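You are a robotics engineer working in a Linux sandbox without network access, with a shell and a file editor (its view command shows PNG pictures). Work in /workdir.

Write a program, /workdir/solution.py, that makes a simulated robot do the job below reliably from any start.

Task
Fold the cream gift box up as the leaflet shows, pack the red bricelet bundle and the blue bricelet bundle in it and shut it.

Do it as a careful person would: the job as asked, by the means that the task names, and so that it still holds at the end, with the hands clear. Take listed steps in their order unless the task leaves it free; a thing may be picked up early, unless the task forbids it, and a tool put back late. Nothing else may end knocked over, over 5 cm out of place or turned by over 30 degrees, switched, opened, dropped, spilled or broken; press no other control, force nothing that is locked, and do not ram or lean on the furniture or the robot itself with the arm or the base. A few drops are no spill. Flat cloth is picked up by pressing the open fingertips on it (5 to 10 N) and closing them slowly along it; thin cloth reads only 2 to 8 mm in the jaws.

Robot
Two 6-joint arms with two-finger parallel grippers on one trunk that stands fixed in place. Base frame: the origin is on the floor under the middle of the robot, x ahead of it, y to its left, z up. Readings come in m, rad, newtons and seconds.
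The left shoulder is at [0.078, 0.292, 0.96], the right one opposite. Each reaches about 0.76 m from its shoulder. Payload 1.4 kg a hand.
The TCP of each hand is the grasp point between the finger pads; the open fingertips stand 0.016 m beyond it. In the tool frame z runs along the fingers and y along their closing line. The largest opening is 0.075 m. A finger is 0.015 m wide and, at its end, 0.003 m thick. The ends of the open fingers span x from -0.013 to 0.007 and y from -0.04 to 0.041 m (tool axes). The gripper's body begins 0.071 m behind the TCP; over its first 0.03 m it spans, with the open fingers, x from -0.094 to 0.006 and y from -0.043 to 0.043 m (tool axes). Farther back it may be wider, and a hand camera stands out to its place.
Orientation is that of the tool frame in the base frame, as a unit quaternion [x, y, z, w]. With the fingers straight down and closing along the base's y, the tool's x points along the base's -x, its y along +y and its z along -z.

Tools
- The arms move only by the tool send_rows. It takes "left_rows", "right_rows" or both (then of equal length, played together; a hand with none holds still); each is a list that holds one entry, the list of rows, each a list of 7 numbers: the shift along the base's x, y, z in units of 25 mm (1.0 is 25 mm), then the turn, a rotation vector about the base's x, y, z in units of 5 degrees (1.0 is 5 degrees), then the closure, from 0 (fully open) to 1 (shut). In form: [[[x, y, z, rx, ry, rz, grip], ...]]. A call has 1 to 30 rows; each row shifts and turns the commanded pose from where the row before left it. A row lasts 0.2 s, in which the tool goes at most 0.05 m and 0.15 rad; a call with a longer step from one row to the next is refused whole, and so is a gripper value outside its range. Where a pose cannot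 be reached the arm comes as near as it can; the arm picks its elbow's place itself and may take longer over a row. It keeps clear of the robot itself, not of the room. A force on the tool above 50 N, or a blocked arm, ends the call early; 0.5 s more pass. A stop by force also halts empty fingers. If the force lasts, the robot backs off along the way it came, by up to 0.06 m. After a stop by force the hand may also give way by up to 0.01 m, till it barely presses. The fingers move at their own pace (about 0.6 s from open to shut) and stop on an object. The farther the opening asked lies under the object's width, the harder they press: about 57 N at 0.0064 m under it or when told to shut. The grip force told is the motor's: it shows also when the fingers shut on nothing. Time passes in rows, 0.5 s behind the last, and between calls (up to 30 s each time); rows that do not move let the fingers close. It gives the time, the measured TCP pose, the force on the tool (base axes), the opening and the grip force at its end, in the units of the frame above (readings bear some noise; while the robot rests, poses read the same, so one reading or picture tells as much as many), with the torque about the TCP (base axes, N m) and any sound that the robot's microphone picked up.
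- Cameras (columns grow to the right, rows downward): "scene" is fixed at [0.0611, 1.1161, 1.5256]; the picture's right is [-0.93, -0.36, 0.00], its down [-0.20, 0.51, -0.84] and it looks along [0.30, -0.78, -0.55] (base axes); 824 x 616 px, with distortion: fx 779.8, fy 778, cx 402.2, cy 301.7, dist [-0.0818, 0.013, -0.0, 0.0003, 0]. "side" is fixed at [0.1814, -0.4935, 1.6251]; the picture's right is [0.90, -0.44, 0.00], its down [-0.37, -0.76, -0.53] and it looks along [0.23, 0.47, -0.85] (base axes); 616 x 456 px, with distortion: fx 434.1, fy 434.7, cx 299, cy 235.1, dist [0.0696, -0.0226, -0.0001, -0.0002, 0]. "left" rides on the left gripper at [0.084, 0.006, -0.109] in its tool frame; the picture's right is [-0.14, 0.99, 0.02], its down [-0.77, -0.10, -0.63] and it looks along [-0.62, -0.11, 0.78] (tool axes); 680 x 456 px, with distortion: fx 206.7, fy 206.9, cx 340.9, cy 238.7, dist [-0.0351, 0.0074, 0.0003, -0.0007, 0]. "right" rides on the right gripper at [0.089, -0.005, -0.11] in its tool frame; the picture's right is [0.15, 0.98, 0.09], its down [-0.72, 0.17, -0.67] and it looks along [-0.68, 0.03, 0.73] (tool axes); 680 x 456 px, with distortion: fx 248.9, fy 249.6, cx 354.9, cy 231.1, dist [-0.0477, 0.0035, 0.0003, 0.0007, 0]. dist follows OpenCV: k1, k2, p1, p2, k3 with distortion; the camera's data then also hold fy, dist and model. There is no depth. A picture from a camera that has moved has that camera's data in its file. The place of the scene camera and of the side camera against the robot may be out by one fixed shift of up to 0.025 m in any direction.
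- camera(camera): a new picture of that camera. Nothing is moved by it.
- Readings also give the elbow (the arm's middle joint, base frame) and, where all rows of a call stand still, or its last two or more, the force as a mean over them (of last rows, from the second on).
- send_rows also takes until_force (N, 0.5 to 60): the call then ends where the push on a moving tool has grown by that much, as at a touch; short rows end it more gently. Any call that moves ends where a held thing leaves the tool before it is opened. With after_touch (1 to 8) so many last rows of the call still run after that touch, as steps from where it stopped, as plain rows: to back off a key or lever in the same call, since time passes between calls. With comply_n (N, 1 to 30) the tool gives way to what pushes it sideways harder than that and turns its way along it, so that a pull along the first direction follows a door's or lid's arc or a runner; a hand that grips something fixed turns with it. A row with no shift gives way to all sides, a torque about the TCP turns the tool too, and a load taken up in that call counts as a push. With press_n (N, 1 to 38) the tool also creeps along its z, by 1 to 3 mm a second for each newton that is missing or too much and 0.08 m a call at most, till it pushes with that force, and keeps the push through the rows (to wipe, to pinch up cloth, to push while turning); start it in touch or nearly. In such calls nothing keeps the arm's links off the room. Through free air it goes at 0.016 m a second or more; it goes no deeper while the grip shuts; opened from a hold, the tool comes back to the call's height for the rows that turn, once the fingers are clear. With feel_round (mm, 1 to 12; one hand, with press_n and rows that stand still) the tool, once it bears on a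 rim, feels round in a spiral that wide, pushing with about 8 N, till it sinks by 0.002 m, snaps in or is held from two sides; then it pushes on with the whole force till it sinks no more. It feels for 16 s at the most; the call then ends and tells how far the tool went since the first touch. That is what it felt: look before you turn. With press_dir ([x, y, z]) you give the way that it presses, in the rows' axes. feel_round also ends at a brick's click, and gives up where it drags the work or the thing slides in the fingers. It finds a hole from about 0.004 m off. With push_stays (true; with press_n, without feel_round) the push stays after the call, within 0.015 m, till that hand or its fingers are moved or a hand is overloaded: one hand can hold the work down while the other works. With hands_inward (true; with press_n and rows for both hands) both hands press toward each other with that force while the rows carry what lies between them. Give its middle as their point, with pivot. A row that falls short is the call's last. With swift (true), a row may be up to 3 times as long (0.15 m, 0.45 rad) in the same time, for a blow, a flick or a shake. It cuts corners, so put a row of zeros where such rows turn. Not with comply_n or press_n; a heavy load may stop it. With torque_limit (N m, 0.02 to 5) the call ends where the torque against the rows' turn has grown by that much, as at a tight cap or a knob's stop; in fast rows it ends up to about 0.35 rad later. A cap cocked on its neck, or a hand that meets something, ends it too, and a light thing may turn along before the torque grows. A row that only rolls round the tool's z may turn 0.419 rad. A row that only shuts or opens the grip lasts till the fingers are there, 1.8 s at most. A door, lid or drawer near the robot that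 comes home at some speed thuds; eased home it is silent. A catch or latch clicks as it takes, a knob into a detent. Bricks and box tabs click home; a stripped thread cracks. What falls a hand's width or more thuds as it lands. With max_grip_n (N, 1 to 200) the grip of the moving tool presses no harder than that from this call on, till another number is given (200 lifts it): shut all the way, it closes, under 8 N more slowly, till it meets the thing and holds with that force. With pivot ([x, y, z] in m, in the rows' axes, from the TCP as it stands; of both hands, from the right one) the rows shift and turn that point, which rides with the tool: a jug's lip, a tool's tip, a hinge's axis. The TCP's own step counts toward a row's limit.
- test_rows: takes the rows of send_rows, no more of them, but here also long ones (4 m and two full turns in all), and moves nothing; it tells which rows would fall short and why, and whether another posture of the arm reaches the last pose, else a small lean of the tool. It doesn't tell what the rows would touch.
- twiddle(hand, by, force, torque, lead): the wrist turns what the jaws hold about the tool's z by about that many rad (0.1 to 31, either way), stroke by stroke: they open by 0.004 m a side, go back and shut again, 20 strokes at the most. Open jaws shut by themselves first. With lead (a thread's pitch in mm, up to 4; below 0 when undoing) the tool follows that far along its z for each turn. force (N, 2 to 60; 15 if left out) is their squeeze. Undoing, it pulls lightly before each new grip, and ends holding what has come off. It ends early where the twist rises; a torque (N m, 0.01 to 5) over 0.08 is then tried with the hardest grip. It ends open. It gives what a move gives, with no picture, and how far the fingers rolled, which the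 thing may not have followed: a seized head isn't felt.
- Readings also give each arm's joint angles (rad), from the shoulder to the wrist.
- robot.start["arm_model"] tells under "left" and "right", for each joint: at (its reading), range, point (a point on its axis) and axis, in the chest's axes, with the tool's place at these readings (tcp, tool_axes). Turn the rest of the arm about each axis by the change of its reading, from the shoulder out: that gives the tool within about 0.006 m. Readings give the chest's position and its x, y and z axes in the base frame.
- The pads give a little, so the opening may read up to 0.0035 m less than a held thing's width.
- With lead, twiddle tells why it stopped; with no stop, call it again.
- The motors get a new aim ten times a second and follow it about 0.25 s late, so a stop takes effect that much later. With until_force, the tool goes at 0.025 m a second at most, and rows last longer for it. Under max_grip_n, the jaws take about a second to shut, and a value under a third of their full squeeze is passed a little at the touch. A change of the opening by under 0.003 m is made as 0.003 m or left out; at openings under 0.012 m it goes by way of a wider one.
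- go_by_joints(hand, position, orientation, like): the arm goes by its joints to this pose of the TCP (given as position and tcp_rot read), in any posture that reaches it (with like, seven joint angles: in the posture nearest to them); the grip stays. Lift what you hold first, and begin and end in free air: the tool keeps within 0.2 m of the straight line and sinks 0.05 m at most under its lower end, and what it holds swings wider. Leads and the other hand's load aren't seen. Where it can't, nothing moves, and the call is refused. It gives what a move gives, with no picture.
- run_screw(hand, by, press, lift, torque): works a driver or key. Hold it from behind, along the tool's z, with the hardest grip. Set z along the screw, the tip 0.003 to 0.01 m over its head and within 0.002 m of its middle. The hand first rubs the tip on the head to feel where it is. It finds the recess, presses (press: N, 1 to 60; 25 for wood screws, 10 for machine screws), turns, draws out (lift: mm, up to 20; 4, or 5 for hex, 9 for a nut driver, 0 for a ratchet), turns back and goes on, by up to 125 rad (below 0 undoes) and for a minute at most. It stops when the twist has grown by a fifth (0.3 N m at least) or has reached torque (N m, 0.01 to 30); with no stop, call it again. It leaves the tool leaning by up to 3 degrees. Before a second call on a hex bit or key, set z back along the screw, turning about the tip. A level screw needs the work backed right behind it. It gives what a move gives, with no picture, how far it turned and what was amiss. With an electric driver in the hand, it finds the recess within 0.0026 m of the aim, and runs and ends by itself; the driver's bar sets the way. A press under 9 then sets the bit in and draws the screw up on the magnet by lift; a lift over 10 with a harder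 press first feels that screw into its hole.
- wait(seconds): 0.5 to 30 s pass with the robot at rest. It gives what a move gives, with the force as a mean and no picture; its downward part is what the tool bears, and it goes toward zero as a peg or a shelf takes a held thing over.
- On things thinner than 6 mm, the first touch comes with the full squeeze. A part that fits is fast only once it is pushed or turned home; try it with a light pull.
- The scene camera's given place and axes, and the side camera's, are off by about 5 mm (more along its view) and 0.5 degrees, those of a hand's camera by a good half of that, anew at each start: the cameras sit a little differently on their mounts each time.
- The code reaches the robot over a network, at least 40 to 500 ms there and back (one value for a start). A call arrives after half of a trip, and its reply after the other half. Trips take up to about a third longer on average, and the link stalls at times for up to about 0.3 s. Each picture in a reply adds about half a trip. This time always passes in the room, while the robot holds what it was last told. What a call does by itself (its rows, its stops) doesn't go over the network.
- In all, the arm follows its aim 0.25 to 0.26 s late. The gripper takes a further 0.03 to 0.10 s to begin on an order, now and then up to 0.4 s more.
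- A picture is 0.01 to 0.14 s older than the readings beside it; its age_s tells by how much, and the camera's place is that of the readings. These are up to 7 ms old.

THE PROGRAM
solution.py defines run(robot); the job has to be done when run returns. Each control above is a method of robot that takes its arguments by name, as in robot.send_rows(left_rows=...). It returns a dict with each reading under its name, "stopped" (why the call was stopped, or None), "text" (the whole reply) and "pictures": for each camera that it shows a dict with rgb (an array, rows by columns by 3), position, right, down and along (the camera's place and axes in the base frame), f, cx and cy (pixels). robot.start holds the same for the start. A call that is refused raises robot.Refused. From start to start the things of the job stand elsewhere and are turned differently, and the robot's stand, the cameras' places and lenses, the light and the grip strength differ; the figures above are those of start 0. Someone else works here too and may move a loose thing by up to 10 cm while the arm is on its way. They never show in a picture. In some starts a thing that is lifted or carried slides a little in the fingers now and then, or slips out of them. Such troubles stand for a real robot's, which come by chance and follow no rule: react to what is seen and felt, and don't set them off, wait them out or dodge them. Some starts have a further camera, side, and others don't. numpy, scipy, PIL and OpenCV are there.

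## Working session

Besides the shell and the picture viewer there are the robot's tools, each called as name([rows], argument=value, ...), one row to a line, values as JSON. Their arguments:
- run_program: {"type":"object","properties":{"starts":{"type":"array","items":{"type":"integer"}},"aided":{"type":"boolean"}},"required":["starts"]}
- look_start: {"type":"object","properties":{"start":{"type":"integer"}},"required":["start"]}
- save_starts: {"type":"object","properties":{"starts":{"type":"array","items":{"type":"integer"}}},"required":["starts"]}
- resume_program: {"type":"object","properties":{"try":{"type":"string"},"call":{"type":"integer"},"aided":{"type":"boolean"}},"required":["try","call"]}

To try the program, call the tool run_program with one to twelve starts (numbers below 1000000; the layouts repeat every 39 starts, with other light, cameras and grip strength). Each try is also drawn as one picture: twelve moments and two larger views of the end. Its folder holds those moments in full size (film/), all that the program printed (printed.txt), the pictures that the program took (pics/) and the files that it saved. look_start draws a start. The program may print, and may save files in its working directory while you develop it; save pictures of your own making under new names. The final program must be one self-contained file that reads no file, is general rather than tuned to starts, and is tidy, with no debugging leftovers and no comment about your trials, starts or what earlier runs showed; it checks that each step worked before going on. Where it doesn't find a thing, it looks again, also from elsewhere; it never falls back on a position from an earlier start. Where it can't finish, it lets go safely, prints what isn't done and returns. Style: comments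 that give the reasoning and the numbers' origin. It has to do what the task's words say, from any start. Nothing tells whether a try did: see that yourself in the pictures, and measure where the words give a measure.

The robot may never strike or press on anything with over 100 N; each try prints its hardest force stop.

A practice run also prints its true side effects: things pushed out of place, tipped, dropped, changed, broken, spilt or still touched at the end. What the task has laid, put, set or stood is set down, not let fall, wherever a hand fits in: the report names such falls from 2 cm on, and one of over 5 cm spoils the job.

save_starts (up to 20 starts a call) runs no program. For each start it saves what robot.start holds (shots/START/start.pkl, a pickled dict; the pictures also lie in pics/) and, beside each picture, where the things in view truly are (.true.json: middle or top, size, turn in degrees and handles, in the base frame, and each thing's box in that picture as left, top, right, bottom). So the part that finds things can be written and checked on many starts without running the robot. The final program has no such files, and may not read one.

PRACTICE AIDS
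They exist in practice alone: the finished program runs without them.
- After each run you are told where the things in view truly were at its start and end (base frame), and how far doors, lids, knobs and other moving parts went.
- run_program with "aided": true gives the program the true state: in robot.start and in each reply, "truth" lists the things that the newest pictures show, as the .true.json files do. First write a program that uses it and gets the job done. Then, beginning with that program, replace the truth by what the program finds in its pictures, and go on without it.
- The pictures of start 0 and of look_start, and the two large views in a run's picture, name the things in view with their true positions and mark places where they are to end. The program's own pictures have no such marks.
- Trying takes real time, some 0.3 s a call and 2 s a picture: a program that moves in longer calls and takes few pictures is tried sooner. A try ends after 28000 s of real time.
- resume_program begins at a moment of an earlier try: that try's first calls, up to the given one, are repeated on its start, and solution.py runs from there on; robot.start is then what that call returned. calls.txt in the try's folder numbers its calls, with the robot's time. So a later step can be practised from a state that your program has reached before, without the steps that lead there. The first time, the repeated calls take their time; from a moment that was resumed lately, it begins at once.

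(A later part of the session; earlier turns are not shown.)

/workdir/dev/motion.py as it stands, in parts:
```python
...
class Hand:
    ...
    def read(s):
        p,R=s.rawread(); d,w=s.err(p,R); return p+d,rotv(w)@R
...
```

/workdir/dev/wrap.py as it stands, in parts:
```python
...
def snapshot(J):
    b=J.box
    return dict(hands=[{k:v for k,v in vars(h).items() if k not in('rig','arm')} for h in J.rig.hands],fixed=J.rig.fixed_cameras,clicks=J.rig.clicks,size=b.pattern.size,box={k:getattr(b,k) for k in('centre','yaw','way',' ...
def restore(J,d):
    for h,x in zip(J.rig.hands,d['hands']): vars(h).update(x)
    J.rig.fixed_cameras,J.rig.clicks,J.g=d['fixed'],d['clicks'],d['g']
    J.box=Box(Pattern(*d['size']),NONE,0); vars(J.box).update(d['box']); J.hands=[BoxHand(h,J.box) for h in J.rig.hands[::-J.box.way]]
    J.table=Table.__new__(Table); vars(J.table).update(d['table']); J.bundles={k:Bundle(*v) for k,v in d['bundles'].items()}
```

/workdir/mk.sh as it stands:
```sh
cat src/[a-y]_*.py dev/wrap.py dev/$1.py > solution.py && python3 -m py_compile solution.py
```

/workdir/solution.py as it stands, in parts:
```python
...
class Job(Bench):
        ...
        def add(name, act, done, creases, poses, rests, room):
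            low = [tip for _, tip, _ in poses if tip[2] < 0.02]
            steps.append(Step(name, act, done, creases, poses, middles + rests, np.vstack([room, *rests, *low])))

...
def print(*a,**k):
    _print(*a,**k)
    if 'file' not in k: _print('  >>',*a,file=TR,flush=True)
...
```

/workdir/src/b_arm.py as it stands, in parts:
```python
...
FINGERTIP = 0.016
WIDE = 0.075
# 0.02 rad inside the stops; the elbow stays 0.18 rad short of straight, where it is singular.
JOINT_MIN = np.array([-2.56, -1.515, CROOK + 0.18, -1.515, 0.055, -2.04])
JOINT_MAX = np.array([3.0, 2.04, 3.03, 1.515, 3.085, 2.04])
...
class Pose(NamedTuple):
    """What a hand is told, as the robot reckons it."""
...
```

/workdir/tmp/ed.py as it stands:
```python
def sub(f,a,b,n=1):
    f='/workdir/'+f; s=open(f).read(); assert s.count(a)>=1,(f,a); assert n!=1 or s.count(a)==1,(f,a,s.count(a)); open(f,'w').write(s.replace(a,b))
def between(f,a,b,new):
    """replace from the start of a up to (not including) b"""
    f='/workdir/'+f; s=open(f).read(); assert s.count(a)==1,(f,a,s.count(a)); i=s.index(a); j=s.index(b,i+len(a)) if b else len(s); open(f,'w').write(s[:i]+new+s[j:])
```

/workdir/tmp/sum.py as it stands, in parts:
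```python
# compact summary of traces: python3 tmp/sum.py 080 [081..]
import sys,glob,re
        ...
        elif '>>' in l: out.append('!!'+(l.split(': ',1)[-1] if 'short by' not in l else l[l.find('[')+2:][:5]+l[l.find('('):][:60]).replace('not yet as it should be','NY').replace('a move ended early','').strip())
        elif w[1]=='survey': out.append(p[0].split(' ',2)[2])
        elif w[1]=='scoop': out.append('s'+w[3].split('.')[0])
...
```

```bash
cd /workdir && python3 -m pyflakes --version; python3 - <<'E'
exec(open('tmp/ed.py').read())
sub('dev/wrap.py',"vars(h).update(x)\n","vars(h).update(x); h.sent=Pose(*h.sent[:2],h.jaws)\n")
sub('dev/wrap.py',"{k:v for k,v in vars(h).items()","{k:tuple(v) if k=='sent' else v for k,v in vars(h).items()")
sub('src/b_arm.py','WIDE = 0.075\n','WIDE = 0.075\nGENTLE_STRIDE = 0.012  # a row this long changes a push by about 2 N\n')
sub('tmp/sum.py',"        elif w[1]=='survey'","        elif l[:1]!='#': pass\n        elif w[1]=='survey'")
E
cat > tmp/lint.py <<'E'
# crude undefined-name / attribute check
import ast,builtins,sys,symtable
src=open('/workdir/solution.py').read(); top=symtable.symtable(src,'s','exec'); G={s.get_name() for s in top.get_symbols() if s.is_assigned() or s.is_imported() or s.is_namespace()}|set(dir(builtins))|{'SPY','__class__'}
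def walk(t):
    for s in t.get_symbols():
        if s.is_global() and s.is_referenced() and s.get_name() not in G: print('undefined',s.get_name(),'in',t.get_name())
    for c in t.get_children(): walk(c)
walk(top); T=ast.parse(src); A=set()
for n in ast.walk(T):
    if isinstance(n,ast.FunctionDef): A.add(n.name)
    if isinstance(n,ast.Attribute) and isinstance(n.ctx,ast.Store): A.add(n.attr)
    if isinstance(n,ast.ClassDef): A|={x.id for b in n.body if isinstance(b,(ast.Assign,ast.AnnAssign)) for x in ast.walk(b) if isinstance(x,ast.Name)}
U=set()
for n in ast.walk(T):
    if isinstance(n,ast.Attribute):
        U.add(n.attr); o=n.value.id if isinstance(n.value,ast.Name) else getattr(n.value,'attr','')
        if o in('self','rig','box','hand','folds','table','worker','holder','job','view','tracker','bench','crease','planner','step') and n.attr not in A and not n.attr.startswith('_'): print('attr?',o,n.attr,n.lineno)
    if isinstance(n,ast.Name) and isinstance(n.ctx,ast.Load): U.add(n.id)
if len(sys.argv)>1: print('unused',sorted(x for x in (A|G)-U-set(dir(builtins)) if not x.startswith('__')))
E
echo 'cat src/[a-y]_*.py dev/wrap.py dev/$1.py > solution.py && python3 tmp/lint.py' > mk.sh; sh mk.sh x2
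```

```text
attr? folds update 933
attr? folds update 2048
attr? folds values 1776
attr? folds items 933
python3.13: No module named pyflakes
```

resume_program(try="080_start2", call=72, aided=true)

```text
start 2: the program ran to its end; ended at 931 s after 303 calls; force stops 2, the hardest at 83 N; side effects: none; picture: runs/082_start2/film.png
truly, at the start (base frame, m): cream gift box middle [0.373, 0.091, 0.733], turned 39.0 degrees; bricelet bundle middle [0.514, -0.223, 0.744], turned 11.0 degrees; cream gift box inside top [0.372, 0.092, 0.735], turned 39.0 degrees; bricelet bundle middle [0.431, 0.522, 0.744], turned -150.0 degrees; cream gift box right lid wing middle [0.313, 0.325, 0.733], turned to 0.0 degrees (shut 90.0, open 0.0); cream gift box left front ear middle [0.359, -0.068, 0.733], turned to -0.0 degrees (shut 90.0, open 0.0); cream gift box right back ear middle [0.389, 0.246, 0.733], turned to 0.0 degrees (shut 90.0, open 0.0); cream gift box left side middle [0.286, 0.022, 0.733], turned to 0.0 degrees (shut 90.0, open 0.0); cream gift box lid middle [0.237, 0.26, 0.733], turned to -0.0 degrees (shut 90.0, open 0.0); cream gift box front wall middle [0.442, 0.005, 0.733], turned to -0.0 degrees (shut 90.0, open 0.0); cream gift box wall top middle [0.459, -0.016, 0.733], turned to -0.0 degrees (shut 90.0, open 0.0); cream gift box back wall middle [0.303, 0.177, 0.733], turned to -0.0 degrees (shut 90.0, open 0.0); cream gift box inner wall middle [0.475, -0.036, 0.733], turned to 0.0 degrees (shut 90.0, open 0.0); cream gift box lid flap middle [0.174, 0.338, 0.733], turned to 0.0 degrees (shut 90.0, open 0.0); cream gift box right side middle [0.459, 0.16, 0.733], turned to 0.0 degrees (shut 90.0, open 0.0); cream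 gift box left lid wing middle [0.157, 0.199, 0.733], turned to 0.0 degrees (shut 90.0, open 0.0)
truly, at the end (base frame, m): cream gift box middle [0.398, -0.151, 0.734], turned 4.0 degrees; bricelet bundle middle [0.489, -0.439, 0.744], turned 14.0 degrees; cream gift box inside top [0.398, -0.149, 0.735], turned 4.0 degrees; bricelet bundle middle [0.431, 0.522, 0.744], turned -150.0 degrees; cream gift box inner wall middle [0.405, -0.258, 0.784], turned to 71.1 degrees (shut 90.0, open 0.0); cream gift box wall top middle [0.406, -0.275, 0.767], turned to 29.0 degrees (shut 90.0, open 0.0); cream gift box front wall middle [0.405, -0.256, 0.749], turned to 40.9 degrees (shut 90.0, open 0.0); cream gift box right front ear middle [0.462, -0.231, 0.759], turned to 91.1 degrees (shut 90.0, open 0.0); cream gift box left front ear middle [0.348, -0.239, 0.756], turned to 88.4 degrees (shut 90.0, open 0.0); cream gift box lid middle [0.384, 0.065, 0.734], turned to -0.2 degrees (shut 90.0, open 0.0); cream gift box back wall middle [0.391, -0.041, 0.734], turned to 0.1 degrees (shut 90.0, open 0.0); cream gift box right back ear middle [0.456, -0.064, 0.759], turned to 92.4 degrees (shut 90.0, open 0.0); cream gift box left back ear middle [0.332, -0.073, 0.756], turned to 94.2 degrees (shut 90.0, open 0.0); cream gift box right side middle [0.487, -0.145, 0.757], turned to 85.1 degrees (shut 90.0, open 0.0); cream gift box left side middle [0.312, -0.157, 0.757], turned to 91.8 degrees (shut 90.0, open 0.0); cream gift box right lid wing middle [0.485, 0.074, 0.734], turned to 0.0 degrees (shut 90.0, open 0.0)
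truly, parts that move: cream gift box right lid wing turns from 90 (shut) to 0 (open) degrees: 0 at the start, 0 to 0 on the way, 0 at the end; cream gift box left front ear turns from 90 (shut) to 0 (open) degrees: -0 at the start, -77.7 to 164.7 on the way, 88.4 at the end; cream gift box right back ear turns from 90 (shut) to 0 (open) degrees: 0 at the start, -22 to 161.4 on the way, 92.4 at the end; cream gift box left side turns from 90 (shut) to 0 (open) degrees: 0 at the start, 0 to 160.5 on the way, 91.8 at the end; cream gift box lid turns from 90 (shut) to 0 (open) degrees: -0 at the start, -0.2 to 1.6 on the way, -0.2 at the end; cream gift box front wall turns from 90 (shut) to 0 (open) degrees: -0 at the start, -0 to 91.3 on the way, 40.9 at the end; cream gift box wall top turns from 90 (shut) to 0 (open) degrees: -0 at the start, -0.1 to 91.7 on the way, 29 at the end; cream gift box back wall turns from 90 (shut) to 0 (open) degrees: -0 at the start, -1.3 to 1.9 on the way, 0.1 at the end
the inner wall's tabs home: stopped in row 7 (right hand): the force on the tool passed its limit at 83 N (the readings are from after the stop); the commanded pose is now the measured one
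the inner wall's tabs home: stopped in row 8 (left hand): the force on the tool passed its limit at 61 N (the readings are from after the stop); the commanded pose is now the measured one
the inner wall's tabs home: not yet as it should be
FAILED 7 the inner wall's tabs home
```

```bash
cd /workdir && python3 tmp/sum.py 082; grep -E "scoop|pressed|rock|tuck|over|bend|fix| in  " runs/082*/trace.txt | cut -d'|' -f1,2 | head -70
```

```text
082_start2 [0#72] grip48.7 . . s50 nW96/94 nFE-40/-42 nBE-50/-42 [1#141] . s58 fW86/85 fFE-10/-9 fBE-10/-9 [2#196] fBE93/93 [3#211] nBE96/94 [4#226] nFE93/94 [5#241] fFE93/91 [6#256] front46/52 rim30/52 inner0/2 [7#284] !!stopped in row 7 (right hand): the force on the tool passed its limit at 83 N (the readings are from after the stop); the commanded pose is now the measured one fixstep fixstep front56 rim0 inner0 d1,5,0 !!stopped in row 8 (left hand): the force on the tool passed its limit at 61 N (the readings are from after the stop); the commanded pose is now the measured one fixstep fixstep front48 rim60 inner42 press0.004 press0.007 press0.001 front40/41 rim60/29 inner42/71 d0,5,1 !!NY !!>> FAILED 7 the inner wall's tabs home 
#120 scoop 0.928 50.6 -1.91 7.3 | nW=42 
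#132 pressed 162 0.705 | nW=160 nFE=-78 nBE=-78 
#173 scoop 0.882 58.9 -2.74 6.5 | fW=53 
#187 pressed 159 0.562 | fW=144 fFE=-22 fBE=-22 
#275 over  | front=80 rim=92 inner=11 fW=89 fFE=89 
#289 over  | front=88 rim=34 inner=79 
#292 tuck 41.8 | front=84 rim=4 inner=115 fFE=89 
#294 rock 41.5 | front=81 fW=88 
#296 tuck 41.5 |  
#298 rock 41.5 | front=79 rim=8 inner=117 fW=90 
#300 tuck 41.5 | nFE=91 
#302 rock 41.5 | fFE=95 
#308 fix step 0.993 | front=52 rim=28 inner=70 fW=85 fFE=89 
#309 fix step 31 |  
#322 over  | front=91 rim=35 inner=76 fFE=92 
#325 tuck 11.8 | rim=59 inner=117 fW=88 fFE=90 
#327 rock 8.4 | rim=65 
#334 fix step 5.04 | front=49 rim=29 inner=70 fW=85 
#335 fix step 8.41 |  
#348 over  | front=91 rim=35 inner=76 fFE=92 
#351 tuck 13.9 | rim=58 inner=115 fW=88 fFE=90 
#353 rock 8.4 | rim=63 
```

```bash
cd /workdir && python3 tmp/lv2.py 082_start2 301 305 | cut -c1-170; python3 tmp/lv2.py 082_start2 325 332 | cut -c1-170;  python3 tmp/lv2.py 082_start2 353 358 | cut -c1-170; python3 tmp/lv2.py 082_start2 162 187 | cut -c1-150
```

```text
#301 t760 box 0,0,0 |r -8,-102,30 -8,-61,38 w42 F0,0,3 |l -10,41,-7 w0 F0,2,25 | iw=117 lfe=90 wt=4 fw=72 rbe=92 rfe=88 ls=92 rs=90 lbe=94 
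#302 t762 box 0,0,0 |r -8,-98,32 -8,-56,31 w42 F1,-2,0 |l -10,41,-7 w0 F0,0,25 | wt=7 fw=79 rfe=95 rs=92 
#303 t764 box 0,0,0 |r -9,-98,30 -9,-56,29 w42 F0,-1,8 |l -10,41,-7 w0 F-2,1,25 |  
#304 t766 box 0,0,0 |r -9,-98,30 -9,-56,29 w42 F-3,-1,7 |l -10,41,-7 w0 F0,2,26 | iw=112 wt=13 
#305 t767 box 0,0,0 |r -9,-99,30 -9,-56,29 w42 F-1,0,11 |l -10,41,-7 w0 F0,1,24 |  
#325 t814 box 0,0,0 |r -18,-84,5 w12 F1,0,5 |l -9,34,-7 w0 F3,-4,22 | iw=117 lfe=90 wt=59 fw=90 rbe=92 rfe=90 ls=92 rs=88 lbe=94 
#326 t817 box 0,0,0 |r -19,-86,4 w9 F0,7,1 |l -9,34,-7 w0 F2,-3,22 | iw=120 
#327 t819 box 0,0,0 |r -19,-85,4 w8 F-6,-1,1 |l -9,34,-7 w0 F2,-4,21 | iw=115 wt=65 
#328 t821 box 0,0,0 |r -19,-85,4 w9 F-8,0,-1 |l -9,34,-7 w0 F2,-4,22 |  
#329 t824 box 0,0,0 |r -20,-86,2 w9 F-4,0,12 |l -9,34,-7 w0 F3,-3,21 |  
#330 t827 box 0,0,0 |r -20,-87,1 w9 F0,0,19 |l -9,34,-7 w0 F2,-4,22 |  
#331 t829 box 0,0,0 |r -19,-86,3 w9 F0,1,7 |l -9,34,-7 w0 F2,-3,22 |  
#332 t832 box -4,5,0 |r -4,-97,51 -4,-67,50 w30 F3,1,2 |l 0,26,3 w0 F2,-3,3 | iw=75 wt=32 fw=50 rs=85 stopped in row 8 (left hand): the force on the tool passed its limit
#353 t879 box 0,0,0 |r -18,-85,3 w8 F-7,-1,1 |l -10,35,-7 w0 F1,-4,20 | iw=117 lfe=90 wt=63 fw=90 rbe=92 rfe=90 ls=91 rs=88 lbe=94 
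#354 t881 box 0,0,0 |r -18,-85,4 w9 F-6,0,2 |l -10,35,-7 w0 F2,-2,21 |  
#355 t884 box 0,0,0 |r -18,-85,2 w9 F-1,0,13 |l -9,35,-7 w0 F2,-4,21 |  
#356 t887 box 0,0,0 |r -19,-86,1 w9 F3,1,17 |l -9,35,-7 w0 F2,-3,21 |  
#357 t889 box 0,0,0 |r -17,-86,3 w9 F-3,0,6 |l -9,35,-7 w0 F1,-3,21 |  
#358 t892 box -2,5,0 |r -2,-101,79 -1,-71,79 w30 F-1,0,-1 |l -10,35,-6 w0 F1,-1,22 | iw=71 wt=29 fw=52 rs=85 
#162 t399 box 0,0,0 |r 126,-8,4 61,-8,11 w66 F17,-2,-1 |l -58,29,-12 w0 F-10,2,27 | lfe=-42 ls=94 rs=8 lbe=-42 
#163 t400 box 0,0,0 |r 126,-8,4 61,-8,12 w66 F17,-2,-2 |l -58,29,-12 w0 F-10,1,27 |  
#164 t402 box 0,0,0 |r 126,-8,4 61,-8,12 w66 F11,-2,-3 |l -58,29,-12 w0 F-9,3,28 |  
#165 t403 box 0,0,0 |r 126,-8,5 60,-8,12 w66 F13,-2,-3 |l -58,29,-12 w0 F-9,1,28 |  
#166 t404 box 0,0,0 |r 126,-8,6 60,-8,14 w66 F13,-3,-3 |l -58,29,-12 w0 F-10,1,28 | rs=10 
#167 t406 box 0,0,0 |r 126,-8,8 60,-8,15 w66 F12,-3,-4 |l -58,29,-12 w0 F-10,2,28 | rs=12 
#168 t407 box 0,0,0 |r 125,-8,11 59,-8,19 w66 F11,-3,-4 |l -58,29,-12 w0 F-10,2,27 | rs=17 
#169 t409 box 0,0,0 |r 124,-8,14 58,-8,22 w66 F16,-2,-3 |l -58,29,-12 w0 F-10,2,27 | rs=21 
#170 t410 box 0,0,0 |r 122,-8,18 56,-8,25 w66 F16,-2,-2 |l -58,29,-12 w0 F-9,2,26 | rs=26 
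#171 t412 box 0,0,0 |r 121,-8,19 55,-8,27 w66 F16,-2,-1 |l -58,29,-12 w0 F-10,3,28 | rs=28 
#172 t413 box 0,0,0 |r 118,-8,25 52,-8,32 w66 F14,-2,1 |l -58,29,-12 w0 F-9,2,27 | rs=37 
#173 t414 box 0,0,0 |r 107,-9,32 41,-9,41 w66 F13,-2,5 |l -58,29,-12 w0 F-8,2,27 | rs=53 
#174 t417 box 0,0,0 |r 119,-6,44 54,-6,50 w65 F-7,-1,1 |l -67,28,-15 w0 F3,-2,24 | rs=32 
#175 t420 box 0,0,0 |r 145,-12,12 80,-11,19 w65 F0,0,2 |l -67,28,-15 w0 F2,-3,26 |  
#176 t422 box 0,0,0 |r 143,-12,-3 79,-12,4 w65 F-4,0,7 |l -67,28,-15 w0 F2,-2,25 |  
#177 t428 box 0,0,0 |r 88,-11,21 49,-10,26 w40 F9,-2,-3 |l -64,30,-15 w0 F-5,0,27 | rs=83 
#178 t430 box 0,0,0 |r 87,-11,21 48,-11,25 w40 F10,0,-3 |l -64,30,-15 w0 F-4,1,27 | rs=85 
#179 t431 box 0,0,0 |r 86,-11,21 47,-11,25 w40 F8,-1,-4 |l -64,30,-15 w0 F-3,0,27 |  
#180 t433 box 0,0,0 |r 83,-11,21 43,-11,25 w40 F13,-1,-3 |l -64,30,-15 w0 F-3,0,27 | rs=92 
#181 t435 box 0,0,0 |r 81,-11,21 41,-11,24 w40 F11,-1,-1 |l -64,30,-15 w0 F-4,0,26 | rs=98 
#182 t436 box 0,0,0 |r 75,-11,19 35,-11,23 w40 F13,-1,-3 |l -64,30,-15 w0 F-5,-1,27 | rs=113 
#183 t438 box 0,0,0 |r 70,-11,17 31,-11,20 w40 F11,-1,0 |l -64,30,-15 w0 F-3,-1,26 | rs=127 
#184 t440 box 0,0,0 |r 68,-11,15 29,-11,18 w40 F9,0,4 |l -64,30,-15 w0 F-4,0,26 | rs=134 
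#185 t441 box 0,0,0 |r 68,-11,14 29,-11,17 w40 F9,-1,5 |l -64,30,-15 w0 F-3,-1,26 |  
#186 t444 box 0,0,0 |r 62,-12,7 22,-12,10 w40 F5,-1,19 |l -64,30,-15 w0 F-5,0,26 | rbe=-14 rfe=-15 rs=142 
#187 t447 box 0,0,0 |r 61,-12,6 22,-12,10 w40 F5,0,19 |l -64,30,-15 w0 F-4,0,25 | rbe=-22 rfe=-22 rs=144 
```

```bash
cd /workdir && wc -l src/*.py dev/*.py
```

```text
    97 src/a_head.py
   332 src/b_arm.py
   178 src/c_box.py
   332 src/d_see.py
   139 src/e_table.py
   132 src/f_bench.py
   440 src/g_fold.py
   331 src/h_job.py
     1 dev/cal.py
    19 dev/e1.py
    22 dev/e10.py
     7 dev/e11.py
    12 dev/e12.py
   114 dev/e13.py
    17 dev/e14.py
    19 dev/e2.py
    25 dev/e3.py
    15 dev/e4.py
    29 dev/e5.py
    26 dev/e6.py
    31 dev/e7.py
     9 dev/e8.py
     9 dev/e9.py
    29 dev/ik.py
   144 dev/motion.py
    79 dev/ops.py
    32 dev/wrap.py
     7 dev/x1.py
    57 dev/x2.py
    65 dev/x3.py
  2749 total
```

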